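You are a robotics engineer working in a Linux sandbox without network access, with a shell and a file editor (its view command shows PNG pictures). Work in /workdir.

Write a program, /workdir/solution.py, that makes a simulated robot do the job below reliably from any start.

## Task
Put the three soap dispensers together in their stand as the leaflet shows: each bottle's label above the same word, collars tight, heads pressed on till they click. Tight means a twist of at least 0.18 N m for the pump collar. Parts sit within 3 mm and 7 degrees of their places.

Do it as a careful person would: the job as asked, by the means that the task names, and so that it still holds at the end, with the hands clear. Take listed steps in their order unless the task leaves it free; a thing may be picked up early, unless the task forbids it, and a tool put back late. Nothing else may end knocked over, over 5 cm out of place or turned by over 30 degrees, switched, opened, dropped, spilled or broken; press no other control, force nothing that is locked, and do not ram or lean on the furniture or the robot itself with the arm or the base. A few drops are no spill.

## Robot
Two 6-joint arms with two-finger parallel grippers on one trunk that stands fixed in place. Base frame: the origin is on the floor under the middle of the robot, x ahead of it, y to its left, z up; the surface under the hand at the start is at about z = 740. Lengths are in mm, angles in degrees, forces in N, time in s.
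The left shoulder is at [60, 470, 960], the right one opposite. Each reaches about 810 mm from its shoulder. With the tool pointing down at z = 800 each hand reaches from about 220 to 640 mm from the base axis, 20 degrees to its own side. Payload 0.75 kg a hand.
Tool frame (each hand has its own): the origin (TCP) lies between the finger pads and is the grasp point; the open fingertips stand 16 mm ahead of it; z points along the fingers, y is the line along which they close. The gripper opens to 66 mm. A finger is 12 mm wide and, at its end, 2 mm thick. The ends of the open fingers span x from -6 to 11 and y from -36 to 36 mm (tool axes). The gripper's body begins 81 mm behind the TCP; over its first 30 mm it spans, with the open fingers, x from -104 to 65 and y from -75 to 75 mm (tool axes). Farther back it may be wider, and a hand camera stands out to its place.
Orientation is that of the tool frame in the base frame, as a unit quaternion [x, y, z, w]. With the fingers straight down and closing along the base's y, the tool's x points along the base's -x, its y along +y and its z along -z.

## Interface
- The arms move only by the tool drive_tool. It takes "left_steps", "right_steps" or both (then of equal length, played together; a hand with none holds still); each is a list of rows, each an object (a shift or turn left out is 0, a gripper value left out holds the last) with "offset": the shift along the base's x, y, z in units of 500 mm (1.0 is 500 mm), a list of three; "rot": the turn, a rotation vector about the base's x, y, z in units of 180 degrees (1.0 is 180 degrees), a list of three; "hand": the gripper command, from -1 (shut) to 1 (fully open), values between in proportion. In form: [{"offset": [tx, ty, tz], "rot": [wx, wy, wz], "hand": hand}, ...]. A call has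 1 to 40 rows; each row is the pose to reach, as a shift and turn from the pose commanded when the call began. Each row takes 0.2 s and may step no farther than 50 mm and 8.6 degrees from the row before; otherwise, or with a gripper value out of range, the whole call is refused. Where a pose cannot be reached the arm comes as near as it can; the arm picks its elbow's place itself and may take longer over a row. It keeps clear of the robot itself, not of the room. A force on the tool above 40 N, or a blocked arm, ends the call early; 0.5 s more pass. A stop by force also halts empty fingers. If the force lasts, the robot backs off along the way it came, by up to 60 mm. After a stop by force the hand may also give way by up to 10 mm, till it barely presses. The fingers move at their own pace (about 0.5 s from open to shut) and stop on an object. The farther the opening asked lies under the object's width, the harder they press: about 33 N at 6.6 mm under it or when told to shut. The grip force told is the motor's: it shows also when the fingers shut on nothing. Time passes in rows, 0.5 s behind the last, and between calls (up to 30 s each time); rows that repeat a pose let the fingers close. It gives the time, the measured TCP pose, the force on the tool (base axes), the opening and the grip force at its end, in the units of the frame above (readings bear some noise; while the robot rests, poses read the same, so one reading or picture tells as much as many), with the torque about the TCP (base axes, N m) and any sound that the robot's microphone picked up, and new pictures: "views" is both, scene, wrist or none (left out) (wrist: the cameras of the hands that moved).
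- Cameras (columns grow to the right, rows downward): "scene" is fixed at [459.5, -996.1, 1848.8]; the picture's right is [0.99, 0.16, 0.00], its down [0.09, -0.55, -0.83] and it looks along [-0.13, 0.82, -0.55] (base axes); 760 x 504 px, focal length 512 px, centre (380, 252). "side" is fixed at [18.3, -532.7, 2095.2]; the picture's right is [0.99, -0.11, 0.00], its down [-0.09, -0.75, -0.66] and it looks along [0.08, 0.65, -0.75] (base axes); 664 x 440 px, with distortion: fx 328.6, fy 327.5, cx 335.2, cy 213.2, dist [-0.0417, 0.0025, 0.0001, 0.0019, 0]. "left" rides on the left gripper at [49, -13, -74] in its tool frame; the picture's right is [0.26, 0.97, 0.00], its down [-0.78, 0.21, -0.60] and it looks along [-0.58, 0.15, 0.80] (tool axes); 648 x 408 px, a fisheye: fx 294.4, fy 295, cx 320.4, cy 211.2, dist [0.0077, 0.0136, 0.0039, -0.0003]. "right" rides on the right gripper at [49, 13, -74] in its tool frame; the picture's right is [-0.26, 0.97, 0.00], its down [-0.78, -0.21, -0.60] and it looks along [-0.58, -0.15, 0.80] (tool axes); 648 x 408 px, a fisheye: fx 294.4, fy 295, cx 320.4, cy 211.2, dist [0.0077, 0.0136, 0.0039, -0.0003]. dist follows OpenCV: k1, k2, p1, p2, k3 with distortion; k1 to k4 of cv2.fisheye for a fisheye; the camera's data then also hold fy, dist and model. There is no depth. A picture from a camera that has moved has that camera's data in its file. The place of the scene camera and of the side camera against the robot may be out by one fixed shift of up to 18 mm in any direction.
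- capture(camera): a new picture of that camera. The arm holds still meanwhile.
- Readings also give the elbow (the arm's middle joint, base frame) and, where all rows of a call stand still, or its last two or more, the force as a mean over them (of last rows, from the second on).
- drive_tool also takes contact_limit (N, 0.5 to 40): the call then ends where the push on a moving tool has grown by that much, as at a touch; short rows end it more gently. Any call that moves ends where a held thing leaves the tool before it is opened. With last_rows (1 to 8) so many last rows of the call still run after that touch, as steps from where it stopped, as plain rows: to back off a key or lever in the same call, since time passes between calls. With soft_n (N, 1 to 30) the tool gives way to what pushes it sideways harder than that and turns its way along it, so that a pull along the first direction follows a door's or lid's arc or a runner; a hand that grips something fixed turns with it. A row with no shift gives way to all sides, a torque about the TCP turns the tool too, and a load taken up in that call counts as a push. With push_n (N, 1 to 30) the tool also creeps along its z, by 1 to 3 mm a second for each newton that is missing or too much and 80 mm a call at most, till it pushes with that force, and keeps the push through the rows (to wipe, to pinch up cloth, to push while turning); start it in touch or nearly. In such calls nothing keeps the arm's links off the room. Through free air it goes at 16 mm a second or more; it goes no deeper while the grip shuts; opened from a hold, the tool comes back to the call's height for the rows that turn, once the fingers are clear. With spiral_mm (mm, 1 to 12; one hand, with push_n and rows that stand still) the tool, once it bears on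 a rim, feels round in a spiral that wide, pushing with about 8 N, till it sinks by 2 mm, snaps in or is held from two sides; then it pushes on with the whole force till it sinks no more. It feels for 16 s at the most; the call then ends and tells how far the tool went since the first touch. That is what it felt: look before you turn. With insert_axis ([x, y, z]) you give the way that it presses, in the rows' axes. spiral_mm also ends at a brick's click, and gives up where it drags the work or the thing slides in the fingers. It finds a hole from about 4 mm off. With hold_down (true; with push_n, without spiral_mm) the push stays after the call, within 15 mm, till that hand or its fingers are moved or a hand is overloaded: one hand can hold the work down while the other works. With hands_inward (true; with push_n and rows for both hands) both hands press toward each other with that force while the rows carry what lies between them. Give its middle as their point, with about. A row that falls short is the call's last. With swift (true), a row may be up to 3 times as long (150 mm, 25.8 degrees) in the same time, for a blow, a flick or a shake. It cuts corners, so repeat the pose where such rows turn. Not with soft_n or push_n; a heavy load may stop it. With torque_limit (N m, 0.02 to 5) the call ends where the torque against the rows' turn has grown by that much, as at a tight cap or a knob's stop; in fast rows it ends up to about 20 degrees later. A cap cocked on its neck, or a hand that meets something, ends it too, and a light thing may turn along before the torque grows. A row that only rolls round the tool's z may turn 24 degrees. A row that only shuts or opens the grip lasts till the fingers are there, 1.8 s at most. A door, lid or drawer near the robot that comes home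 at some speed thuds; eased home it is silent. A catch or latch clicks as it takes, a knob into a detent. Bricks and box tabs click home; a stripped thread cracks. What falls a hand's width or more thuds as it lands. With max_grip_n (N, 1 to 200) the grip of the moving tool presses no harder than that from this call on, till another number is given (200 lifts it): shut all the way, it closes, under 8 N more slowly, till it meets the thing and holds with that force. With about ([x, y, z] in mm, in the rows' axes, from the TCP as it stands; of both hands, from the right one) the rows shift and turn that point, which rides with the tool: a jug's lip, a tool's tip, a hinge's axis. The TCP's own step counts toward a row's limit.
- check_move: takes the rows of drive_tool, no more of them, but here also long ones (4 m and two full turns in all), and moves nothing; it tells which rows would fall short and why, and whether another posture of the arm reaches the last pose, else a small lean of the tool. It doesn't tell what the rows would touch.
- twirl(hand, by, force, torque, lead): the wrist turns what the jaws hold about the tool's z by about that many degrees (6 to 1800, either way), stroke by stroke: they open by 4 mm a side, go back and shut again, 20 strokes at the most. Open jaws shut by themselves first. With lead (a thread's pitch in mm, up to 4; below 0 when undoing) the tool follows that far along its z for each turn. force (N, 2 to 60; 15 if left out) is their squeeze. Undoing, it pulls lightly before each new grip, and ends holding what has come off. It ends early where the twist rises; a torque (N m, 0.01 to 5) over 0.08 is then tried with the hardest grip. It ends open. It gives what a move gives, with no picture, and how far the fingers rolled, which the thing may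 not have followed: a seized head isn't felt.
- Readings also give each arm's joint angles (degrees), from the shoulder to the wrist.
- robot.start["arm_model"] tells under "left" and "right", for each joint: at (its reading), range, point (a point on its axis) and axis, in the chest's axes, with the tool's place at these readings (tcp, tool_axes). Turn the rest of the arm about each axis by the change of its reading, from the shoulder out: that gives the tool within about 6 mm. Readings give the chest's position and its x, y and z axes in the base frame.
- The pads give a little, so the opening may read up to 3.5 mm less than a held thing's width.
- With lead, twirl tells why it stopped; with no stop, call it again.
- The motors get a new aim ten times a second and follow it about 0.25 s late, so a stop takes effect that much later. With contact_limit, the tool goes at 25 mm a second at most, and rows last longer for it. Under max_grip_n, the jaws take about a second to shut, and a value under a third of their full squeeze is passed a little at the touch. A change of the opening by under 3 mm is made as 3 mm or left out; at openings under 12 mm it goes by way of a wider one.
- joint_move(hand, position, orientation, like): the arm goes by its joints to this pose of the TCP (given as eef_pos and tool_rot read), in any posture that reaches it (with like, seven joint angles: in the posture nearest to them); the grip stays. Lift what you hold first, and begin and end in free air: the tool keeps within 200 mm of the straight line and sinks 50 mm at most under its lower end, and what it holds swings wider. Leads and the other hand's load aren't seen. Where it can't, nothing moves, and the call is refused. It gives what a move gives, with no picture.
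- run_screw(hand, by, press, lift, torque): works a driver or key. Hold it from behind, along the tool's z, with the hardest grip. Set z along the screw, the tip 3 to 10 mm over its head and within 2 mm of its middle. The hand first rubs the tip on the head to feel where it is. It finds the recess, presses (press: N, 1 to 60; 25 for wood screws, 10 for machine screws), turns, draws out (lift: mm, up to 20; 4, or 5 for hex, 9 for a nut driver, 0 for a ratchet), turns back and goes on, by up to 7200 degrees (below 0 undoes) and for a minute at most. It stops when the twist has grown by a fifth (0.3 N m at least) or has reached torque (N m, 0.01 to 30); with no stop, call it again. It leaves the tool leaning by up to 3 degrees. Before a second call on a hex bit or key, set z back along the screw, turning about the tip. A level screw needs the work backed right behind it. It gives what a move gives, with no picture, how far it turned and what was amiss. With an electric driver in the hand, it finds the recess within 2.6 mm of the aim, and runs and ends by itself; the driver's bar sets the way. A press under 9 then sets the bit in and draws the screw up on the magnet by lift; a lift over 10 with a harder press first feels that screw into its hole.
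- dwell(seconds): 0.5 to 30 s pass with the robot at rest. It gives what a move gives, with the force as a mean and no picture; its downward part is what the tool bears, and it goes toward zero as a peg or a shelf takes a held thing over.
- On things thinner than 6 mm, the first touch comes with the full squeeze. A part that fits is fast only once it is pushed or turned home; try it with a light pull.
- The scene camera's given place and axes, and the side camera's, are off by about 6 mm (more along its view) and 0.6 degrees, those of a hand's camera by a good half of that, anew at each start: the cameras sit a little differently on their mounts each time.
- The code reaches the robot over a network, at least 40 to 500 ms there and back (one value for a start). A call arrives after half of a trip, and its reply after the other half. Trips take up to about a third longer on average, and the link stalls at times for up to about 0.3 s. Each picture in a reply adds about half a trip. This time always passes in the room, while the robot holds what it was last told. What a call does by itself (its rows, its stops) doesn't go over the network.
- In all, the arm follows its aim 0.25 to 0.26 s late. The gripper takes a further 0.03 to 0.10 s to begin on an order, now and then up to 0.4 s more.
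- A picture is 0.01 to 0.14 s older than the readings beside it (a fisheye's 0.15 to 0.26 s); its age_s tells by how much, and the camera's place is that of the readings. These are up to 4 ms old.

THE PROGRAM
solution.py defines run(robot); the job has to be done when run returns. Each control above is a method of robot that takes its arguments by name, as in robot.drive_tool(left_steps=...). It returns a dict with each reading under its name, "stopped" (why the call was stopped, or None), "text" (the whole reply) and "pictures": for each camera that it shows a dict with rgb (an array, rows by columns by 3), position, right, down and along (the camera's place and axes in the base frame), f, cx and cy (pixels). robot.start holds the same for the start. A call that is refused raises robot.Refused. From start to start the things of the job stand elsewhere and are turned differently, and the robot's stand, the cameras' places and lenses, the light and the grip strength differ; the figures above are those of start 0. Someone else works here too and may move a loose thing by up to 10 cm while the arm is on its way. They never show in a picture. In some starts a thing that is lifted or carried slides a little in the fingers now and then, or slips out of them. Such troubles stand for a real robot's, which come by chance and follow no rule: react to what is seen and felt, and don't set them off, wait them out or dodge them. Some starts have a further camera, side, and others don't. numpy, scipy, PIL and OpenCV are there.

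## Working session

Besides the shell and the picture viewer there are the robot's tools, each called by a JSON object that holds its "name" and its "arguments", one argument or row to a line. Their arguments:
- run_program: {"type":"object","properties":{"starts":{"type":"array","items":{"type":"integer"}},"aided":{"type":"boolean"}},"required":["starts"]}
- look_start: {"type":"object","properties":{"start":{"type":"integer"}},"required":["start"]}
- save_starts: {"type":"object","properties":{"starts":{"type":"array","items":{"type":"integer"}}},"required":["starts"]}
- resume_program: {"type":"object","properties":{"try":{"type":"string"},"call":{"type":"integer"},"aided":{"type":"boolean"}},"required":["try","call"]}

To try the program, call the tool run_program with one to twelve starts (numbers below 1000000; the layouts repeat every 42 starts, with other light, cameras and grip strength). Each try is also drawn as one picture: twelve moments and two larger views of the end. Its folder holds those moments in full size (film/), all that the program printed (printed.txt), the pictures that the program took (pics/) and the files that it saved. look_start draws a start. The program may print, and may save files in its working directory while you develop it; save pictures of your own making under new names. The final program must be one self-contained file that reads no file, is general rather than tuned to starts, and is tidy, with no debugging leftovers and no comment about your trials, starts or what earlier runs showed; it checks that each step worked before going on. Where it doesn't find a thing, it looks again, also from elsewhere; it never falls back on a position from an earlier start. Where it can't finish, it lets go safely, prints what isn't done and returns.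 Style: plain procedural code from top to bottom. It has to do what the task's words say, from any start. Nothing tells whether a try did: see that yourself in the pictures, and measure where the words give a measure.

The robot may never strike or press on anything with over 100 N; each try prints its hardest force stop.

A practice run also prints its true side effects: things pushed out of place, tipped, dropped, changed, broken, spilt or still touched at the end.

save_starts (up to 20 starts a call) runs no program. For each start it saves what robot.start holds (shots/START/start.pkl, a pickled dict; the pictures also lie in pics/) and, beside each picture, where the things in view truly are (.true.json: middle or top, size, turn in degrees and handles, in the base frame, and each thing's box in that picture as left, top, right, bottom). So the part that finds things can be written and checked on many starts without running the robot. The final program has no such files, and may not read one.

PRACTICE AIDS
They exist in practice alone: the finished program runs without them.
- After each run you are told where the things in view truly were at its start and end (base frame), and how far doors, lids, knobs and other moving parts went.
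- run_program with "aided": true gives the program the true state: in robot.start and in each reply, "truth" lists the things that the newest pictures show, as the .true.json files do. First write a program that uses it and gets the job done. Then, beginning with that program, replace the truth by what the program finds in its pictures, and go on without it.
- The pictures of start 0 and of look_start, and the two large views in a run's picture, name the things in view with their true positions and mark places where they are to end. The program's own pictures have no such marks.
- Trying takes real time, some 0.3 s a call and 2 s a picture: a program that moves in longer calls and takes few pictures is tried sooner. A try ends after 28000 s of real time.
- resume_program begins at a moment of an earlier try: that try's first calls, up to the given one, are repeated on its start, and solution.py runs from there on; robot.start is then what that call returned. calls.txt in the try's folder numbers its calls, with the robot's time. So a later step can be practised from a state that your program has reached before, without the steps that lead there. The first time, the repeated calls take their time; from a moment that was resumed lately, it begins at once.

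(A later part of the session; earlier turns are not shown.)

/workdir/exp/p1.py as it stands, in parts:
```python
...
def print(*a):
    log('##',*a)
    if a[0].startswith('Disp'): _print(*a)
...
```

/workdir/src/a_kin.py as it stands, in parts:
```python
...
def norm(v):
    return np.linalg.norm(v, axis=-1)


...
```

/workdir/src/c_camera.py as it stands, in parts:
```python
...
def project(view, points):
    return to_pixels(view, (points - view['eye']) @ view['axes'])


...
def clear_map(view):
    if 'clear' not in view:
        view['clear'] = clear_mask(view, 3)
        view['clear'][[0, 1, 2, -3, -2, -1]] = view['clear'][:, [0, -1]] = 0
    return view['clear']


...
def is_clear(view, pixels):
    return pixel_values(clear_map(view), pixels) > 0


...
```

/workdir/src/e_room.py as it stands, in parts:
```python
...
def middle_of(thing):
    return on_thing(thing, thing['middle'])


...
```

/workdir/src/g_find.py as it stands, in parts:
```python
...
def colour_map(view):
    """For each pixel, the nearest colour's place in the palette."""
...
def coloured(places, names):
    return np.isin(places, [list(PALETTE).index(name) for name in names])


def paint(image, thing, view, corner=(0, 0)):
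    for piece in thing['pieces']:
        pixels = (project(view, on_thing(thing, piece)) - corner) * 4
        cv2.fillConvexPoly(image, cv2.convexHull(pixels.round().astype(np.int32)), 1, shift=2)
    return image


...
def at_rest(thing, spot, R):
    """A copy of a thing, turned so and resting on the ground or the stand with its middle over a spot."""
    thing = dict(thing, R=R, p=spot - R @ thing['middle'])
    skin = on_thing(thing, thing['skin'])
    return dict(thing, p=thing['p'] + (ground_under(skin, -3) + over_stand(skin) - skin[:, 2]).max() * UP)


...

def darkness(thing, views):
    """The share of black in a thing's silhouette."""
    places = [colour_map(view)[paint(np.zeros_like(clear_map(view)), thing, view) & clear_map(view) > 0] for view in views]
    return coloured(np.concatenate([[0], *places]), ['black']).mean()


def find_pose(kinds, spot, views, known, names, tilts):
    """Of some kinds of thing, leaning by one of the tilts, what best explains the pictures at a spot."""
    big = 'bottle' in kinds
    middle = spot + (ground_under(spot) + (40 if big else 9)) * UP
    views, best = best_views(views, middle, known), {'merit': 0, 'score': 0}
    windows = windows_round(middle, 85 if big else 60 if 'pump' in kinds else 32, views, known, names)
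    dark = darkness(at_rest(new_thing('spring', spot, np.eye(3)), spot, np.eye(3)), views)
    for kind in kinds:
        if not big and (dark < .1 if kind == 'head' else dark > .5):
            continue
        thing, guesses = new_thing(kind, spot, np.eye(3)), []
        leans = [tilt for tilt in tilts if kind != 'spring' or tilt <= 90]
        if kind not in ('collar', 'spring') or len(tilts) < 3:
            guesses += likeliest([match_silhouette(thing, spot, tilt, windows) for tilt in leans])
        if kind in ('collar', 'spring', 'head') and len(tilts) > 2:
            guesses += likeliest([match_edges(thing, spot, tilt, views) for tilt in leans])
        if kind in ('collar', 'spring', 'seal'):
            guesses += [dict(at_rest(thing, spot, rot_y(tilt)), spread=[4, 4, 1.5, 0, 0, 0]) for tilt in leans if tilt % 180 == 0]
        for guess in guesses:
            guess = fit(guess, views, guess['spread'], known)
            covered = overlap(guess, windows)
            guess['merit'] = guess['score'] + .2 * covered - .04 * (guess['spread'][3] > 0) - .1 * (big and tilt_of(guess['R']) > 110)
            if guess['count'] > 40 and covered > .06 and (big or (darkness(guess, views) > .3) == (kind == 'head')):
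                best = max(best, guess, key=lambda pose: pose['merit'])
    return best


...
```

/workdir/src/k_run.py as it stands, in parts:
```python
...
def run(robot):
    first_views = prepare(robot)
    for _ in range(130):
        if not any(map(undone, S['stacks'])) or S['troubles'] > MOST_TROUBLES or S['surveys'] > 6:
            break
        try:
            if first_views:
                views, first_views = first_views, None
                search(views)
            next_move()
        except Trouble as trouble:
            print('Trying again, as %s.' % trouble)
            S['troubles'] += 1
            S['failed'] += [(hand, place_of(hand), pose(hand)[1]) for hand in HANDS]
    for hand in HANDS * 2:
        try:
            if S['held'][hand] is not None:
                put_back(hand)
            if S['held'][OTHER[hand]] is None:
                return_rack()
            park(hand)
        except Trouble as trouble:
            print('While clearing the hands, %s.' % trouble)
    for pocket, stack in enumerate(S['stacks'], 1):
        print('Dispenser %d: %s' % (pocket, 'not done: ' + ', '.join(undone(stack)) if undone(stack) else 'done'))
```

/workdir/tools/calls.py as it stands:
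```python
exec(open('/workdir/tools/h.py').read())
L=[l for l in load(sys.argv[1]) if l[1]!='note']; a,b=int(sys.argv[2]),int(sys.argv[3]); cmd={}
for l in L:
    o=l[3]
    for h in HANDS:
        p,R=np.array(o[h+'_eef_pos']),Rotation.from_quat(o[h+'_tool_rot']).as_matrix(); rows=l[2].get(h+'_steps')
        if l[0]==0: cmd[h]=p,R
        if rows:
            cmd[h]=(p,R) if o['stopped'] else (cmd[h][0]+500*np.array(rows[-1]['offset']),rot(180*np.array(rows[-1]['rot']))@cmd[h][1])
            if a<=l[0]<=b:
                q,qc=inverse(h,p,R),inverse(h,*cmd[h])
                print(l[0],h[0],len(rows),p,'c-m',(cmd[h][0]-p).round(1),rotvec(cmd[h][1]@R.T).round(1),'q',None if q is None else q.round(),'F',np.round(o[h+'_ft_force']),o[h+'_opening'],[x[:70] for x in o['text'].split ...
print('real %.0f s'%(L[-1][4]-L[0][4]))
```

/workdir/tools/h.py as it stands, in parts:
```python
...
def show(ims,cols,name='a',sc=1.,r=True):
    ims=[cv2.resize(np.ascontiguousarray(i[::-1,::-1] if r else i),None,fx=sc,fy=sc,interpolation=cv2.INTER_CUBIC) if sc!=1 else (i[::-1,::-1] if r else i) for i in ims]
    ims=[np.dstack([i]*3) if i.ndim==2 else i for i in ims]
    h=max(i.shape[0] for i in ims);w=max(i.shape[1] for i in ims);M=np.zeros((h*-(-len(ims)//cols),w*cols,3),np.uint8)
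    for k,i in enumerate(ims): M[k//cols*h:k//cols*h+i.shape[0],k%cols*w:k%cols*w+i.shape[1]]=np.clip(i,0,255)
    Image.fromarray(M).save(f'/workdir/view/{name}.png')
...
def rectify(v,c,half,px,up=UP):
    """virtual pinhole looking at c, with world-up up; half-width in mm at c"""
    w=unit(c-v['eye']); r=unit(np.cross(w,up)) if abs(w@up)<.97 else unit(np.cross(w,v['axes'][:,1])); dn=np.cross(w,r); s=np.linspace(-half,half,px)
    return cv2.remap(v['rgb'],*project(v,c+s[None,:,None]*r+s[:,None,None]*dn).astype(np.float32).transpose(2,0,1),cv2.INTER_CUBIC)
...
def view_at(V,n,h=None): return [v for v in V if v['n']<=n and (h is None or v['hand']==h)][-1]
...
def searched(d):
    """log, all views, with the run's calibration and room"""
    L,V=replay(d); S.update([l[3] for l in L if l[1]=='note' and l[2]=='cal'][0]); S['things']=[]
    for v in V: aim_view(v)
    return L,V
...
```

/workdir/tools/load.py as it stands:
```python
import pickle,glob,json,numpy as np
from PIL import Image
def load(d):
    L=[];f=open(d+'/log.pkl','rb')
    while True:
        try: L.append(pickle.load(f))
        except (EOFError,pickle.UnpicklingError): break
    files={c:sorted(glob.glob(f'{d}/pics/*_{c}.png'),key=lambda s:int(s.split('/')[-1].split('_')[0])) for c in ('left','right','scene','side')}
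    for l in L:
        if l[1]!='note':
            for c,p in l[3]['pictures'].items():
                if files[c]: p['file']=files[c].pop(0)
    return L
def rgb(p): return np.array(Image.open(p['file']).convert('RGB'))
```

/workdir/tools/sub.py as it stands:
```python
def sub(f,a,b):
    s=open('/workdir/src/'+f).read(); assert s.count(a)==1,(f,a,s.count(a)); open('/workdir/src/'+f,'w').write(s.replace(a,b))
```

```bash
cd /workdir; for s in 1308 1314 1317 1322 1327 1328 1329 1332 1339; do echo "== $s"; grep -E "DROP|##|RECOV|GIVEN|RELAY.*tilt [1-9]" runs/025_start$s/dev.txt | grep -v -E "let fall|left the hand|Dispenser" | sed -E 's/\(.T.*\) //; s/ cpu.*//; s/ \[\(.*//; s/\[\]//; s/Trying again, as//; s/(DROP [a-z]+).* row/\1 row/; s/yaw [-0-9]+ //; s/ to \[.*\]//; s/\.[0-9]([] ])/\1/g' | cut -c1-100; done
```

```text
== 1308
23 159s ##  the collar is no longer where it was.
93 406s DROP collar row 0 lean 45
116 512s RECOVERED collar in 83 s
116 512s DROP spring row 0 lean 45
134 575s RECOVERED spring in 29 s
134 575s DROP head row 14 lean 0
152 643s RELAY head [404  35 774] tilt 180 s0.67 left cost 235 grip 102/-150 lean 100
167 713s RELAY head [423   1.  765] tilt 81 s0.65 right cost 120 grip -102/-68 lean 20
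177 775s RECOVERED head in 175 s
177 775s DROP seal row 6 lean 0
192 827s RECOVERED seal in 19 s
192 827s DROP collar row 5 lean 0
209 890s RECOVERED collar in 42 s
209 890s DROP spring row 14 lean 0
215 918s ##  the spring did not come between the fingers.
222 959s RELAY spring [319.  252 760] tilt 90 s0.46 left cost 133 grip -180/-68 lean 24
229 990s RECOVERED spring in 100 s
229 990s DROP head row 14 lean 0
251 1117s RELAY head [ 307 -187  763] tilt 81 s0.53 right cost 89 grip 78/35 lean 0
259 1170s RECOVERED head in 154 s
259 1170s DROP seal row 0 lean 45
277 1231s RECOVERED seal in 29 s
277 1231s DROP collar row 0 lean 45
296 1295s RELAY collar [ 427 -314  772. ] tilt 180 s0.68 right cost 150 grip -150/-135 lean 100
312 1387s RELAY collar [ 333 -257  770] tilt 90 s0.64 right cost 111 grip 165/-80 lean 34
323 1424s RECOVERED collar in 166 s
323 1424s DROP spring row 0 lean 45
340 1473s RECOVERED spring in 19 s
340 1473s DROP head row 0 lean 45
360 1545s RELAY head [388  69 776] tilt 139 s0.57 right cost 281 grip 20/150 lean 100
371 1598s ##  the head did not come between the fingers.
== 1314
73 280s DROP collar row 6 lean 0
88 337s RELAY collar [653 237.  766] tilt 153 s0.63 left cost 108 grip 0/-120 lean 100
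102 413s RELAY collar [316 155 771] tilt 90 s0.56 left cost 129 grip 15/68 lean 17
114 472s RECOVERED collar in 172 s
114 472s DROP spring row 14 lean 0
180 865s GIVEN UP spring
180 865s DROP head row 6 lean 0
203 966s RECOVERED head in 73 s
203 966s DROP seal row 14 lean 0
229 1090s RELAY seal [320 141 764] tilt 180 s0.69 left cost 148 grip 30/-135 lean 100
237 1113s ##  the seal did not come between the fingers.
252 1205s RELAY seal [298 141 763] tilt 180 s0.67 left cost 175 grip -180/135 lean 100
258 1226s ##  the seal did not come between the fingers.
271 1313s RELAY seal [286.  140 763] tilt 180 s0.67 left cost 181 grip 135/135 lean 100
290 1423s RECOVERED seal in 429 s
290 1423s DROP collar row 6 lean 0
311 1522s RECOVERED collar in 75 s
311 1522s DROP spring row 14 lean 0
== 1317
105 366s DROP head row 5 lean 0
120 414s RECOVERED head in 24 s
120 414s DROP seal row 6 lean 0
134 456s RECOVERED seal in 18 s
134 456s DROP collar row 5 lean 0
150 524s RELAY collar [546 395 769] tilt 180 s0.56 left cost 162 grip -120/-135 lean 100
164 591s RELAY collar [331 154 769] tilt 90 s0.55 left cost 122 grip 15/55 lean 17
173 633s RECOVERED collar in 152 s
173 633s DROP spring row 0 lean 45
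175 646s ##  the spring is no longer where it was.
178 659s RECOVERED spring in 26 s
178 659s DROP head row 0 lean 45
203 775s RELAY head [ 428 -103.   773] tilt 180 s0.54 left cost 190 grip 102/-135 lean 100
219 838s RELAY head [377 157 763] tilt 79 s0.53 left cost 158 grip 78/35 lean 0
229 899s RECOVERED head in 212 s
229 899s DROP seal row 5 lean 0
244 946s RECOVERED seal in 17 s
244 946s DROP collar row 0 lean 30
260 989s RECOVERED collar in 16 s
260 989s DROP spring row 14 lean 0
283 1080s RELAY spring [535 268 759] tilt 90 s0.39 left cost 84 grip 0/-105 lean 100
297 1146s RELAY spring [310 161 761] tilt 90 s0.43 left cost 202 grip 30/68 lean 12
306 1185s RECOVERED spring in 163 s
306 1185s DROP head row 6 lean 0
320 1224s RECOVERED head in 19 s
320 1224s DROP seal row 5 lean 0
335 1271s RECOVERED seal in 18 s
335 1271s DROP collar row 0 lean 30
352 1325s RECOVERED collar in 25 s
352 1325s DROP spring row 0 lean 45
372 1391s RELAY spring [364.  466 760] tilt 90 s0.46 left cost 132 grip -0/45 lean 0
379 1424s RECOVERED spring in 71 s
379 1424s DROP head row 0 lean 30
396 1475s RECOVERED head in 28 s
396 1475s DROP seal row 0 lean 45
412 1519s RECOVERED seal in 19 s
412 1519s DROP collar row 0 lean 30
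== 1322
59 230s DROP collar row 14 lean 0
121 608s GIVEN UP collar
121 608s DROP spring row 14 lean 0
171 891s RELAY spring [626 214 752] tilt 41 s0.53 left cost 49 grip 15/0 lean 0
178 919s RECOVERED spring in 276 s
178 919s DROP head row 6 lean 0
193 966s RECOVERED head in 23 s
193 966s DROP seal row 0 lean 45
194 976s ##  the seal is no longer where it was.
222 1125s GIVEN UP seal
222 1125s RELAY collar [ 292 -171  804] tilt 90 s0.52 right cost 81 grip 0/35 lean 0
224 1140s ##  the collar is no longer where it was.
238 1240s DROP collar row 5 lean 0
261 1360s RECOVERED collar in 94 s
261 1360s DROP spring row 0 lean 45
285 1485s RECOVERED spring in 87 s
285 1485s DROP head row 0 lean 30
== 1327
37 173s ##  the spring is no longer where it was.
67 260s DROP head row 6 lean 0
82 307s RECOVERED head in 24 s
82 307s DROP seal row 5 lean 0
96 350s RECOVERED seal in 17 s
96 350s DROP collar row 0 lean 30
111 390s RECOVERED collar in 18 s
111 390s DROP spring row 5 lean 0
125 440s RECOVERED spring in 19 s
125 440s DROP head row 0 lean 45
143 503s RELAY head [ 576 -405  753] tilt 80 s0.58 right cost 157 grip 90/-68 lean 20
151 555s RECOVERED head in 82 s
151 555s DROP seal row 6 lean 0
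166 605s RECOVERED seal in 18 s
166 605s DROP collar row 5 lean 0
180 643s RECOVERED collar in 18 s
180 643s DROP spring row 0 lean 45
197 700s RECOVERED spring in 19 s
197 700s DROP head row 14 lean 0
213 754s RECOVERED head in 22 s
213 754s DROP seal row 0 lean 45
230 806s RECOVERED seal in 22 s 
230 806s DROP collar row 0 lean 30
247 862s RELAY collar [494 265 773. ] tilt 90 s0.64 left cost 216 grip 15/80 lean 34
255 901s RECOVERED collar in 73 s
255 901s DROP spring row 6 lean 0
272 951s RECOVERED spring in 18 s
272 951s DROP head row 0 lean 45
290 1015s RELAY head [ 399.  -274  764. ] tilt 80 s0.66 right cost 106 grip 78/80 lean 20
297 1066s RECOVERED head in 81 s
297 1066s DROP seal row 6 lean 0
312 1116s RECOVERED seal in 17 s
312 1116s DROP collar row 0 lean 30
331 1174s RECOVERED collar in 24 s
331 1174s DROP spring row 0 lean 30
348 1230s RECOVERED spring in 19 s
348 1230s DROP head row 14 lean 0
365 1288s RECOVERED head in 28 s
365 1288s DROP seal row 5 lean 0
380 1334s RECOVERED seal in 17 s
380 1334s DROP collar row 5 lean 0
395 1380s RECOVERED collar in 20 s
395 1380s DROP spring row 14 lean 0
== 1328
80 379s DROP collar row 5 lean 0
106 488s RECOVERED collar in 90 s
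113 518s DROP spring row 5 lean 0
129 571s RECOVERED spring in 27 s
129 571s DROP head row 14 lean 0
144 618s RECOVERED head in 23 s
144 618s DROP seal row 5 lean 0
158 660s RECOVERED seal in 17 s
158 660s DROP collar row 14 lean 0
183 784s RELAY collar [428 -89 773] tilt 180 s0.57 right cost 156 grip 60/-135 lean 100
195 848s RELAY collar [ 357 -259  772] tilt 90 s0.61 right cost 106 grip 165/-68 lean 17
202 880s RECOVERED collar in 190 s
202 880s DROP spring row 6 lean 0
217 925s RECOVERED spring in 20 s
217 925s DROP head row 14 lean 0
235 990s RELAY head [431 -66 774] tilt 180 s0.63 right cost 167 grip -78/-135 lean 100
249 1045s RELAY head [ 366 -286  765] tilt 82 s0.59 right cost 177 grip 102/-68 lean 20
256 1096s RECOVERED head in 148 s
256 1096s DROP seal row 0 lean 30
275 1162s RELAY seal [534 464 751] tilt 180 s0.71 left cost 183 grip 90/135 lean 100
286 1202s RECOVERED seal in 72 s
286 1202s DROP collar row 14 lean 0
301 1252s RECOVERED collar in 23 s
301 1252s DROP spring row 0 lean 30
318 1310s RELAY spring [391 153 761. ] tilt 90 s0.44 left cost 197 grip -180/-45 lean 0
325 1341s RECOVERED spring in 63 s
325 1341s DROP head row 5 lean 0
341 1391s RECOVERED head in 24 s
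341 1391s DROP seal row 5 lean 0
355 1430s RECOVERED seal in 16 s
355 1430s DROP collar row 0 lean 30
376 1507s RECOVERED collar in 45 s
376 1507s DROP spring row 0 lean 30
== 1329
59 234s DROP head row 0 lean 45
61 245s ##  the head is no longer where it was.
65 266s RECOVERED head in 32 s
65 266s DROP seal row 0 lean 45
83 324s RECOVERED seal in 25 s
83 324s DROP collar row 14 lean 0
100 395s RECOVERED collar in 43 s
100 395s DROP spring row 0 lean 30
118 462s RECOVERED spring in 25 s
118 462s DROP head row 0 lean 45
138 540s RECOVERED head in 44 s
138 540s DROP seal row 5 lean 0
153 615s RECOVERED seal in 19 s
153 615s DROP collar row 0 lean 45
168 660s RECOVERED collar in 17 s
168 660s DROP spring row 14 lean 0
237 1065s GIVEN UP spring
237 1065s DROP head row 14 lean 0
238 1074s ##  the head is turned otherwise than was thought.
238 1074s RECOVERED head in 9 s
238 1074s DROP seal row 6 lean 0
254 1126s RECOVERED seal in 19 s
254 1126s DROP collar row 6 lean 0
288 1324s RECOVERED collar in 168 s
288 1324s DROP spring row 14 lean 0
304 1384s RECOVERED spring in 26 s
304 1384s DROP head row 6 lean 0
320 1444s RECOVERED head in 30 s
320 1444s DROP seal row 0 lean 30
338 1497s RECOVERED seal in 20 s
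338 1497s DROP collar row 0 lean 45
== 1332
70 258s DROP seal row 0 lean 30
86 301s RECOVERED seal in 18 s
86 301s DROP collar row 0 lean 45
102 352s RECOVERED collar in 21 s
102 352s DROP spring row 14 lean 0
116 401s RECOVERED spring in 23 s
116 401s DROP head row 0 lean 30
133 454s RECOVERED head in 25 s
133 454s DROP seal row 5 lean 0
149 506s RECOVERED seal in 23 s
149 506s DROP collar row 0 lean 45
167 574s RELAY collar [519 392 768] tilt 180 s0.61 left cost 158 grip -135/-135 lean 100
181 650s RELAY collar [512 428 767] tilt 90 s0.63 left cost 231 grip 15/55 lean 0
195 723s RECOVERED collar in 185 s
195 723s DROP spring row 5 lean 0
232 901s RECOVERED spring in 141 s
232 901s DROP head row 0 lean 45
255 975s RELAY head [347 287 771] tilt 180 s0.68 left cost 149 grip 78/-135 lean 100
269 1042s RELAY head [447 284 762. ] tilt 82 s0.57 left cost 160 grip 90/68 lean 10
279 1105s RECOVERED head in 167 s
279 1105s DROP seal row 6 lean 0
298 1159s RECOVERED seal in 22 s
298 1159s DROP collar row 5 lean 0
315 1223s RELAY collar [592 344 768] tilt 180 s0.63 left cost 163 grip 90/-135 lean 100
331 1295s RELAY collar [359.  127 768] tilt 90 s0.63 left cost 173 grip 15/45 lean 0
344 1356s RECOVERED collar in 168 s
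344 1356s DROP spring row 0 lean 30
366 1440s RELAY spring [463  78 759] tilt 90 s0.44 left cost 109 grip -180/-68 lean 24
374 1476s RECOVERED spring in 82 s
374 1476s DROP head row 6 lean 0
388 1518s RECOVERED head in 21 s
388 1518s DROP seal row 0 lean 30
== 1339
41 220s ##  the spring is no longer where it was.
79 319s DROP collar row 0 lean 30
95 360s RECOVERED collar in 18 s
95 360s DROP spring row 14 lean 0
113 433s RECOVERED spring in 41 s
113 433s DROP head row 0 lean 30
129 478s RECOVERED head in 22 s
129 478s DROP seal row 6 lean 0
148 528s RECOVERED seal in 18 s
148 528s DROP collar row 14 lean 0
173 625s RELAY collar [410  46 770] tilt 180 s0.61 right cost 205 grip 90/-135 lean 100
193 725s RELAY collar [ 456 -203  768] tilt 90 s0.59 right cost 98 grip 165/-45 lean 0
201 761s RECOVERED collar in 208 s
201 761s DROP spring row 14 lean 0
271 1164s GIVEN UP spring
271 1164s DROP head row 0 lean 45
297 1283s RELAY head [ 390 -385  772] tilt 180 s0.62 right cost 213 grip -90/-135 lean 100
322 1446s RELAY head [ 460 -189  762] tilt 80 s0.59 right cost 86 grip 102/-35 lean 0
330 1486s RECOVERED head in 293 s
330 1486s DROP seal row 0 lean 30
```

```bash
cd /workdir; for s in 1316 1324 1335; do echo "== $s"; grep -E "DROP|##|(FIT|RELAY) (pump|bottle)|LOOK AG|pose .*(pump|bottle)|thud" runs/025_start$s/dev.txt | sed -n '/DROP/,$p' | grep -v -E "let fall|left the hand|Dispenser|merit 0.[0-2]" | sed -E 's/ cpu.*//; s/Trying again, as//; s/\.[0-9]([] ,])/\1/g' | cut -c1-190 | head -60; done
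```

```text
== 1316
64 238s DROP bottleo [456.  291 748] yaw 61 tilt 0 ('T', [457, 295], 150, 0, [752, 859]) s0.61 row 5 lean 0
69 251s   ! ['heard: thud']
75 260s LOOK AGAIN [array([455.01, 222.15, 969.89])]
78 272s pose [517 250. ] ['bottle'] 1 bottle [528 243 750] yaw 51 tilt 0 merit 0.34 score 0.25
78 272s pose [517 250. ] ['bottle'] 4 bottle [500 265 773] yaw 150 tilt 91 merit 0.75 score 0.65
80 284s pose [542.57 232.21] ['bottle'] 1 bottle [530 242 749] yaw 50 tilt 0 merit 0.32 score 0.23
80 284s pose [542.57 232.21] ['bottle'] 4 bottle [500 265 773] yaw 146 tilt 91 merit 0.75 score 0.64
80 284s FIT bottleg [472 397 749] yaw 94 tilt 0 ('T', [473, 401], -174, 0, [752, 859]) s0.65 pocket 1 left cost 22 grip -90/-12
92 313s FIT bottleb [491 186 748] yaw 57 tilt 0 ('T', [494, 191], 147, 0, [752, 859]) s0.69 pocket 0 left cost 4 grip 180/0
102 343s RELAY bottleo [500 265 773] yaw 52 tilt 91 ('T', [543, 237], -50, 90, [752, 802]) s0.64 left cost 160 grip -3/90 to [471. -76. 752.] lean 10
109 370s DROP bottleo [471 -79 747] yaw -0 tilt 0 ('T', [473, -77], 89, 0, [752, 859]) s0.74 row None lean 0
124 416s FIT bottleo [474 -73 747] yaw -4 tilt 0 ('T', [480, -68], 99, 0, [752, 859]) s0.42 pocket 2 right cost 17 grip 180/0
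184 575s DROP pump [ 548 -235  833] yaw 0 tilt 0 ('T', [553, -232], -91, 0, [764, 869]) s0.69 row 3 lean 0
195 597s LOOK AGAIN [array([ 495 , -131.79,  961.88])]
202 637s pose [ 585. -120.] ['pump'] 7 pump [ 583 -122  760. ] yaw -122 tilt 82 merit 0.46 score 0.43
207 672s RELAY pump [ 583 -122  760. ] yaw -105 tilt 82 ('T', [594, -98], -120, 83, [742, 779]) s0.43 right cost 111 grip -150/-80 to [ 441. -128.  759.] lean 85
215 703s LOOK AGAIN [array([ 456.89, -112.41,  757.03])]
222 737s pose [ 442 -125. ] ['pump'] 7 pump [ 440 -126  760] yaw 133 tilt 83 merit 0.68 score 0.54
222 737s FIT pump [ 440 -126  760] yaw -140 tilt 83 ('T', [460, -111], 141, 83, [738, 783]) s0.54 pocket 0 right cost 92 grip -30/55
236 787s DROP pump [ 546 -345  833] yaw 0 tilt 0 ('T', [552, -342], -91, 0, [764, 869]) s0.65 row 16 lean 0
241 806s   ! ['heard: thud, thud']
247 814s LOOK AGAIN [array([329.73, -36.24, 957.62])]
259 890s FIT pump [ 547 -290  833] yaw 0 tilt 0 ('T', [553, -287], -91, 0, [764, 869]) s0.67 pocket 2 right cost 14 grip 15/0
271 922s LOOK AGAIN []
296 1062s LOOK AGAIN []
324 1227s LOOK AGAIN []
351 1396s LOOK AGAIN []
366 1480s pose [580.  117] ['pump'] 7 pump [563 112 771] yaw 15 tilt 152 merit 0.32 score 0.29
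368 1497s pose [625.   87] ['pump'] 7 pump [568 109.  769] yaw -131 tilt 145 merit 0.36 score 0.26
== 1324
67 290s DROP bottleo [429 417.  750] yaw 0 tilt 0 ('T', [441, 415], 90, 0, [752, 859]) s0.61 row 12 lean 0
77 310s LOOK AGAIN [array([441.88, 245.87, 974.58])]
80 322s pose [467 275. ] ['bottle'] 1 bottle [478 277 749] yaw 27 tilt 0 merit 0.74 score 0.60
81 326s FIT bottleo [478 277 749] yaw 27 tilt 0 ('T', [489, 276], 118, 0, [752, 859]) s0.60 pocket 2 left cost 83 grip -90/-35
92 353s FIT bottleb [664 396 750. ] yaw 82 tilt 0 ('T', [672, 395], 169, 0, [752, 859]) s0.61 pocket 0 left cost 41 grip -90/12
101 378s DROP bottleg [450 602 749] yaw -151 tilt 0 ('T', [461, 600], -61, 0, [752, 859]) s0.60 row None lean 0
113 406s LOOK AGAIN [array([383.81, -18.04, 883.09])]
116 417s pose [375.  -17] ['bottle'] 1 bottle [381 -17 782] yaw 86 tilt 0 merit 0.70 score 0.54
116 417s FIT bottleg [381 -17 782] yaw 176 tilt 0 ('T', [391, -17], -93, 0, [786, 893]) s0.54 pocket 1 right cost 10 grip -90/0
170 539s DROP pump [601 -19 836] yaw 0 tilt 0 ('T', [610, -21], -89, 0, [764, 869]) s0.62 row 12 lean 0
176 560s   ! ['heard: thud, thud']
182 568s LOOK AGAIN [array([330.38, -64.11, 957.62])]
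191 625s FIT pump [602 -74 836] yaw 0 tilt 0 ('T', [611, -76], -89, 0, [764, 869]) s0.64 pocket 0 right cost 75 grip 30/35
202 653s DROP pump [ 604 -129  836] yaw 0 tilt 0 ('T', [612, -131], -89, 0, [764, 869]) s0.64 row 3 lean 0
209 667s   ! ['heard: thud']
215 674s LOOK AGAIN [array([ 531 , -118.33, 1002.02])]
224 729s pose [ 575. -230.] ['pump'] 7 pump [ 577 -289  749] yaw 176 tilt 93 merit 0.46 score 0.38
226 748s LOOK AGAIN []
242 836s pose [ 577 -230. ] ['pump'] 7 pump [ 577 -279  750] yaw 176 tilt 93 merit 0.35 score 0.29
244 852s pose [ 572 -297] ['pump'] 7 pump [ 576 -297  750] yaw 12 tilt 92 merit 0.68 score 0.57
253 917s FIT pump [ 576 -297  750] yaw 88 tilt 92 ('T', [586, -277], 175, 92, [734, 770]) s0.57 pocket 1 right cost 75 grip -0/45
265 955s LOOK AGAIN []
291 1111s LOOK AGAIN []
320 1289s LOOK AGAIN []
347 1454s pose [672 -22] ['pump'] 7 pump [646 -57 761] yaw 10 tilt 92 merit 0.44 score 0.42
352 1487s LOOK AGAIN []
== 1335
97 371s DROP bottleo [482 209 750] yaw -60 tilt 0 ('T', [472, 209], 30, 0, [752, 859]) s0.67 row 5 lean 0
102 390s   ! ['heard: thud']
108 400s LOOK AGAIN [array([472.75, 188.64, 970.18])]
111 412s pose [475.  207] ['bottle'] 1 bottle [482 209 751] yaw 30 tilt 0 merit 0.78 score 0.63
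112 415s FIT bottleo [482 209 751] yaw -60 tilt 0 ('T', [473, 210], 30, 0, [752, 859]) s0.63 pocket 2 left cost 79 grip -90/-45
123 450s FIT bottleg [506 574 749] yaw 178 tilt 0 ('T', [496, 575], -91, 0, [752, 859]) s0.63 pocket 1 left cost 37 grip -90/-12
140 490s DROP bottleb [429 444.  750] yaw 144 tilt 0 ('T', [419, 445], -126, 0, [752, 859]) s0.67 row None lean 0
152 519s LOOK AGAIN [array([402.53,  44.87, 878.78])]
155 532s pose [395.   42] ['bottle'] 1 bottle [400  54 785] yaw 92 tilt 0 merit 0.85 score 0.67
156 538s FIT bottleb [400  54 785] yaw -178 tilt 0 ('T', [391, 55], -87, 0, [786, 893]) s0.67 pocket 0 left cost 2 grip 90/0
208 654s DROP pump [ 605 -100  836] yaw 0 tilt 0 ('T', [598, -99], -90, 0, [764, 869]) s0.64 row 16 lean 0
214 676s   ! ['heard: thud, thud']
220 686s LOOK AGAIN [array([354.37,  -0.35, 960.86])]
231 749s FIT pump [ 606 -155  836] yaw 0 tilt 0 ('T', [598, -155], -90, 0, [764, 869]) s0.63 pocket 0 right cost 55 grip 30/24
242 781s DROP pump [ 605 -209  837. ] yaw 0 tilt 0 ('T', [597, -210], -90, 0, [764, 869]) s0.60 row 7 lean 0
247 795s   ! ['heard: thud']
253 805s LOOK AGAIN [array([ 398.31, -145.26, 1004.46])]
258 836s pose [ 537 -122] ['pump'] 7 pump [ 544 -105  763. ] yaw 103 tilt 82 merit 0.65 score 0.53
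266 894s RELAY pump [ 544 -105  763. ] yaw 64 tilt 82 ('T', [528, -124], 128, 83, [740, 782]) s0.53 right cost 126 grip -19/90 to [ 386. -391.  750.] lean 85
274 927s LOOK AGAIN [array([ 402.54, -379.31,  748.94])]
279 954s pose [ 385.  -392] ['pump'] 7 pump [ 385 -392  751] yaw -80 tilt 83 merit 0.68 score 0.55
285 1000s FIT pump [ 385 -392  751] yaw -145 tilt 83 ('T', [394, -380], -58, 83, [727, 771]) s0.55 pocket 1 right cost 87 grip -15/55
296 1043s LOOK AGAIN []
321 1193s LOOK AGAIN []
346 1355s LOOK AGAIN []
375 1537s LOOK AGAIN []
```

```bash
cd /workdir; awk '$1>=228 && $1<=290' runs/025_start1314/dev.txt | grep -v "merit 0.[0-3]" | cut -c1-200 | head -40; python tools/calls.py runs/025_start1314 230 238 | cut -c1-200; echo; awk '$1>=193 && $1<=224' runs/025_start1322/dev.txt | grep -v "merit 0.[0-2]" | cut -c1-200 | head -30
```

```text
229 1090s looked [285.   202.5  762.35] [('left', 154), ('left', 155)]
229 1090s searched 19 cpu 209
229 1090s RELAY seal [320.1 141.3 764.7] yaw -152 tilt 180 ('T', [320, 143], -88.0, 180, [752.0, 761.0]) s0.69 left cost 148 grip 30/-135 to [325. 162. 768.] lean 100 cpu 212
235 1109s     grip 0.0 False
237 1113s ## Trying again, as the seal did not come between the fingers.
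237 1113s LOOK AGAIN [array([320.47, 141.52, 760.03])]
242 1138s looked [320.47 141.52 754.35] [('left', 282), ('right', 283), ('left', 283)]
242 1138s pose [297.5 140. ] ['seal'] 2 seal [298.1 141.4 763.5] yaw 171 tilt 180 merit 0.81 score 0.65
244 1151s looked [297.5  140.   762.35] [('left', 154), ('left', 154)]
244 1151s pose [297.5 140. ] ['seal'] 2 seal [298.6 141.7 763.8] yaw -176 tilt 180 merit 0.85 score 0.67
246 1163s looked [255.    40.   750.35] [('left', 194), ('left', 194)]
248 1174s looked [625.   -22.5  750.35] [('left', 252), ('left', 253)]
250 1189s looked [260.   -20.   750.35] [('left', 155), ('left', 194)]
252 1205s looked [277.5  177.5  750.35] [('left', 155), ('left', 155)]
252 1205s searched 19 cpu 232
252 1205s RELAY seal [298.6 141.7 763.8] yaw -176 tilt 180 ('T', [299, 144], -91.0, 180, [752.0, 761.0]) s0.67 left cost 175 grip -180/135 to [365. 176. 768.] lean 100 cpu 234
256 1222s     grip 0.0 False
258 1226s ## Trying again, as the seal did not come between the fingers.
258 1226s LOOK AGAIN [array([298.86, 142.48, 759.32])]
261 1240s looked [298.86 142.48 754.35] [('left', 283), ('left', 282), ('left', 282)]
261 1240s pose [287.5 142.5] ['seal'] 2 seal [286.3 140.9 764.4] yaw 175 tilt 180 merit 0.83 score 0.66
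261 1240s pose [257.5  90. ] ['seal'] 2 seal [256.4  91.6 749.4] yaw 180 tilt 180 merit 0.48 score 0.41
263 1254s looked [287.5  142.5  762.35] [('left', 153), ('left', 155)]
263 1254s pose [287.5 142.5] ['seal'] 2 seal [286.  140.2 763.9] yaw 175 tilt 180 merit 0.85 score 0.67
265 1268s looked [285.   345.   750.35] [('left', 155), ('left', 154)]
267 1283s looked [262.5   52.5  750.35] [('left', 154), ('left', 194)]
269 1299s looked [287.5  375.   750.35] [('left', 155), ('left', 154)]
271 1313s looked [280.   277.5  750.35] [('left', 155), ('left', 154)]
271 1313s searched 19 cpu 251
271 1313s RELAY seal [286.  140.2 763.9] yaw 174 tilt 180 ('T', [286, 142], -82.0, 180, [752.0, 761.0]) s0.67 left cost 181 grip 135/135 to [364. 148. 768.] lean 100 cpu 253
275 1331s     grip 23.0 True
276 1338s     look_at_load seal d [-0.3  0.1 -0.1] [-0.   0.  -0.1] s0.70/145 ('T', [363, 154], 18.0, 99, [791.0, 825.0])
276 1338s     look_at_load seal d [-0.6  0.6 -0.3] [-0.5 -0.4  0.1] s0.71/145 ('T', [363, 154], 18.0, 99, [791.0, 825.0])
276 1338s     look_at_load seal d [-1.4  1.   0.6] [-6.6 -4.1 -2.9] s0.72/149 ('T', [363, 154], 18.0, 99, [791.0, 825.0])
277 1341s     carry 769 [ 0.2 -0.3 -0.1]
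279 1345s LOOK AGAIN [array([375.62, 129.65, 765.7 ])]
282 1360s looked [375.62 129.65 754.35] [('left', 283), ('left', 283), ('left', 283)]
282 1360s pose [372.5 135. ] ['seal'] 2 seal [372.6 135.1 755.4] yaw -1 tilt 0 merit 0.89 score 0.71
284 1376s looked [360.   440.   762.35] [('left', 154), ('left', 154)]
286 1392s looked [277.5  137.5  750.35] [('left', 154), ('left', 194)]
230 l 19 [360.2 141.3 802.7] c-m [ 2.8 -1.3 -1.6] [-1.  -1.7  0.6] q [  37.   57.   59.   26.  102. -150.] F [-8.  6.  4.] 65.9 
231 l 6 [329.9 143.  774.6] c-m [ 2.3 -5.4  8.7] [-2.  -1.9  0.6] q [  39.   55.   70.   26.   94. -152.] F [12. -9. -6.] 38.4 
232 l 2 [329.9 142.4 774.1] c-m [ 2.  -4.5  6.4] [-2.  -1.9  0.8] q [  39.   55.   70.   26.   93. -152.] F [ 8. -6. -5.] 38.4 
233 l 2 [329.3 142.1 773.4] c-m [ 2.5 -4.2  6.9] [-1.9 -1.8  0.6] q [  39.   54.   70.   26.   93. -152.] F [10. -7. -6.] 38.4 
234 l 2 [328.8 142.5 772.6] c-m [ 4.1 -3.2  6.9] [-1.8 -2.   0.8] q [  39.   55.   70.   26.   93. -152.] F [11. -9. -6.] 38.4 
235 l 2 [328.8 142.5 773.7] c-m [ 4.4 -3.3  6.5] [-1.8 -2.   0.8] q [  39.   54.   70.   26.   93. -152.] F [ 2. -1. -4.] 0.0 
236 l 2 [328.9 142.4 773.9] c-m [ 4.1 -3.   6.5] [-1.8 -1.9  0.6] q [  39.   54.   70.   26.   93. -152.] F [ 6. -5. -5.] 38.0 
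237 l 5 [329.3 142.1 812.8] c-m [ 2.9 -2.2  9. ] [-1.5 -1.5  0.7] q [  39.   50.   71.   26.   96. -150.] F [11. -9. -6.] 65.9 
238 l 15 [452.2 219.6 862.8] c-m [ 1.5 -0.  -1.7] [-0.7 -1.3  0.3] q [  25.   36.   77.   17.   79. -131.] F [-3.  2.  3.] 65.9 
real 2474 s

193 966s looked [ 398.21 -162.12  754.  ] [('right', 272), ('right', 272), ('left', 284)]
193 966s pose [ 460. -235.] ['head'] 2 head [ 458.2 -234.8  753.7] yaw -155 tilt 0 merit 0.78 score 0.63
193 966s searched 20 cpu 193
193 966s RECOVERED head in 23 s [('pump head', 0)]
193 966s DROP seal [624.8 223.2 754.6] yaw 0 tilt 0 ('T', [485, 301], -34.0, 0, [752.0, 761.0]) s0.66 row 0 lean 45
194 976s ## Trying again, as the seal is no longer where it was.
194 976s LOOK AGAIN [array([624.8 , 223.16, 759.14])]
197 988s looked [624.8  223.16 754.  ] [('left', 285), ('left', 286), ('left', 284)]
197 988s searched 19 cpu 198
197 988s LOOK AGAIN []
209 1054s searched 19 cpu 202
209 1054s LOOK AGAIN []
222 1125s searched 19 cpu 206
222 1125s GIVEN UP seal
222 1125s RELAY collar [ 292.3 -171.8  804.8] yaw 2 tilt 90 ('T', [339, -43], 97.0, 90, [757.0, 805.0]) s0.52 right cost 81 grip 0/35 to [ 457. -141.  754.] lean 0 cpu 210
224 1140s ## Trying again, as the collar is no longer where it was.
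224 1140s LOOK AGAIN [array([ 301.31, -171.42,  804.75])]
```

```bash
cd /workdir; cat > /tmp/g.py <<'E'
exec(open('/workdir/tools/h.py').read())
d='runs/025_start1322'
L,V=searched(d)
c=np.array([625,221,757.])
vs=[v for v in V if (160<=v['n']<=200) and is_clear(v,project(v,c)) and norm(v['eye']-c)<300]
print([(v['n'],v['hand'],int(norm(v['eye']-c))) for v in vs])
ims=[rectify(v,c,40,250) for v in vs][-7:]
for n in (176,178): v=view_at(V,n); ims.append(cv2.resize(v['rgb'][::-1,::-1],(397,250))[:,70:320])
show(ims,5,r=False)
for l in L:
    if l[1]!='note' and l[0] in (171,173,176,178,197,222): print(l[0],[(t['centre'],t['tilt']) for t in l[3].get('truth') or [] if 'seal' in t['name']])
E
python /tmp/g.py; awk '$1>=171 && $1<=179' runs/025_start1322/dev.txt | cut -c1-180
```

```text
[(170, 'left', 169), (171, 'left', 158), (172, 'left', 148), (194, 'left', 138), (195, 'left', 284), (196, 'left', 284), (197, 'left', 282)]
171 [([624.0, 221.0, 756.0], 0), ([485.0, 301.0, 756.0], 0), ([400.0, 356.0, 756.0], 0)]
173 [([624.0, 221.0, 756.0], 0), ([485.0, 301.0, 756.0], 0), ([400.0, 356.0, 756.0], 0)]
176 [([407.0, 144.0, 778.0], 41), ([485.0, 301.0, 756.0], 0), ([400.0, 356.0, 756.0], 0)]
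178 [([412.0, 136.0, 756.0], 0), ([485.0, 301.0, 756.0], 0), ([400.0, 356.0, 756.0], 0)]
197 [([412.0, 136.0, 756.0], 0), ([485.0, 301.0, 756.0], 0), ([400.0, 356.0, 756.0], 0)]
222 [([412.0, 136.0, 756.0], 0), ([485.0, 301.0, 756.0], 0), ([400.0, 356.0, 756.0], 0)]
171 891s looked [627.5 250.  762. ] [('left', 156), ('left', 154)]
171 891s pose [627.5 250. ] ['spring'] 2 - merit 0.00 score 0.00
171 891s pose [627.5 250. ] ['spring'] 7 spring [626.5 214.5 752.7] yaw 82 tilt 41 merit 0.52 score 0.53
171 891s searched 20 cpu 184
171 891s RELAY spring [626.5 214.5 752.7] yaw 104 tilt 41 ('T', [323, 34], 112.0, 90, [761.0, 783.0]) s0.53 left cost 49 grip 15/0 to [417. 138. 754.] lean 0 cpu 186
174 904s     grip 23.2 False
175 913s     look_at_load spring d [-1.1  0.8 -1. ] [-0.7 -0.7 -0.1] s0.33/119 ('T', [323, 34], 112.0, 90, [761.0, 783.0])
175 913s     look_at_load spring d [ 1.7 -1.2 -5.6] [-2.9 -3.  -0.4] s0.41/119 ('T', [323, 34], 112.0, 90, [761.0, 783.0])
175 913s     look_at_load spring d [ 9.7 -6.8 -7.8] [-22.8 -25.1  -3.2] s0.53/122 ('T', [323, 34], 112.0, 90, [761.0, 783.0])
176 916s     carry 761 [0.  0.4 0.3]
178 919s RECOVERED spring in 276 s [('pump spring', 0), ('pump spring', 90), ('pump spring', 0)]
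178 919s DROP head [ 473.8 -268.   754. ] yaw -149 tilt 0 ('T', [573, 306], 30.0, 0, [752.0, 773.0]) s0.67 row 6 lean 0
```

View /workdir/view/a.png

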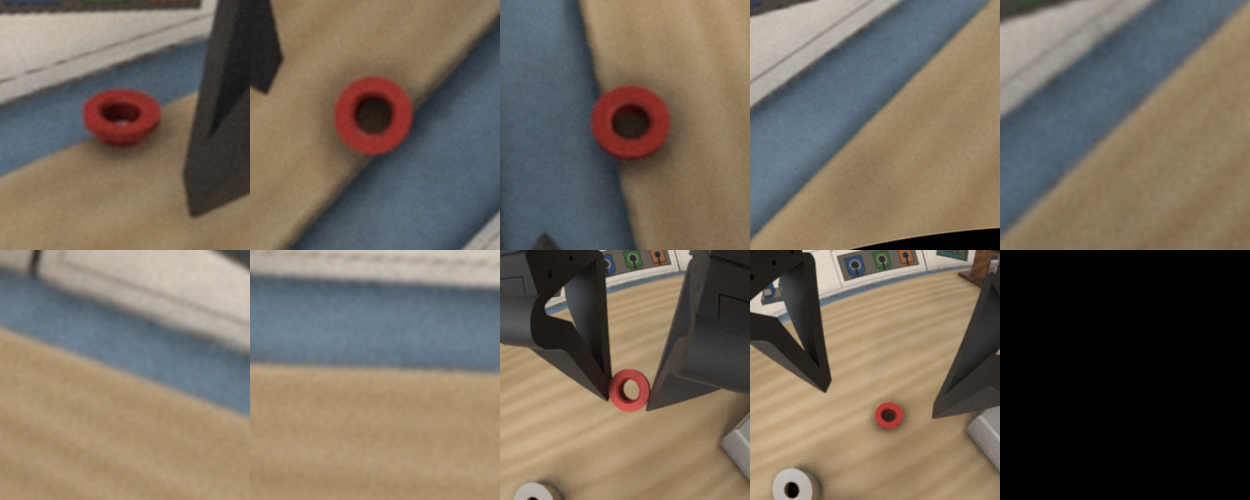

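```bash
cd /workdir; cat > /tmp/ed.py <<'E'
exec(open('/workdir/tools/sub.py').read())
sub('g_find.py','''def darkness(thing, views):
    """The share of black in a thing's silhouette."""
    places = [colour_map(view)[paint(np.zeros_like(clear_map(view)), thing, view) & clear_map(view) > 0] for view in views]
    return coloured(np.concatenate([[0], *places]), ['black']).mean()
''','''def share_of(name, thing, views):
    """How much of a thing's silhouette has a colour."""
    places = [colour_map(view)[paint(np.zeros_like(clear_map(view)), thing, view) & clear_map(view) > 0] for view in views]
    return coloured(np.concatenate([[0], *places]), [name]).mean()


def could_be(part, views, known):
    """Whether a small part has the colour of its kind and a place of its own."""
    black, red = (share_of(name, part, views) > .3 for name in ('black', 'red'))
    apart = all(norm(middle_of(part) - middle_of(other)) > 14 for other in known)
    return apart and black == (part['kind'] == 'head') and (part['kind'] == 'seal' or not red)
''')
sub('g_find.py','''    dark = darkness(at_rest(''','''    dark = share_of('black', at_rest(''')
sub('g_find.py','''(big or (darkness(guess, views) > .3) == (kind == 'head')):''','''(big or could_be(guess, views, known)):''')
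E
python /tmp/ed.py; grep -n darkness src/*.py; for s in 1308 1317 1329 1332 1328; do echo == $s; grep -E "DROP|RECOV|LOOK AGAIN \[\]|pose .*merit 0.[4-9]" runs/025_start$s/dev.txt | awk '/DROP/{b=$0; n=0; s=""} {s=s"\n"substr($0,1,130)} /LOOK AGAIN/{n++} /RECOV/{if(n>0)print s}' | head -30; done
```

```text
== 1308
== 1317
== 1329

254 1126s DROP collar [603.7 414.3 748.2] yaw -9 tilt 0 ('T', [608, 413], -174.0, 0, [752.0, 770.0]) s0.65 row 6 lean 0
268 1174s pose [610. 375.] ['collar'] 2 collar [620.7 375.8 747.7] yaw 20 tilt 0 merit 0.49 score 0.41
272 1211s pose [610. 375.] ['collar'] 2 collar [599.5 390.7 748.3] yaw 9 tilt 0 merit 0.71 score 0.57
272 1211s pose [610. 375.] ['collar'] 7 collar [609.5 381.5 762.9] yaw -142 tilt 61 merit 0.47 score 0.44
276 1250s LOOK AGAIN []
288 1324s pose [600. 395.] ['collar'] 2 collar [600.5 390.1 748.2] yaw 7 tilt 0 merit 0.83 score 0.69
288 1324s RECOVERED collar in 168 s [('pump collar', 0), ('pump collar', 0)]
== 1332

195 723s DROP spring [426.6  57.  751. ] yaw -5 tilt 0 ('T', [426, 57], 13.0, 0, [752.0, 768.0]) s0.52 row 5 lean 0
220 832s LOOK AGAIN []
232 901s pose [425.   57.5] ['spring'] 2 spring [425.2  55.9 750.3] yaw 0 tilt 0 merit 0.69 score 0.53
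232 901s RECOVERED spring in 141 s [('pump spring', 0), ('pump spring', 0), ('pump spring', 0)]
== 1328
```

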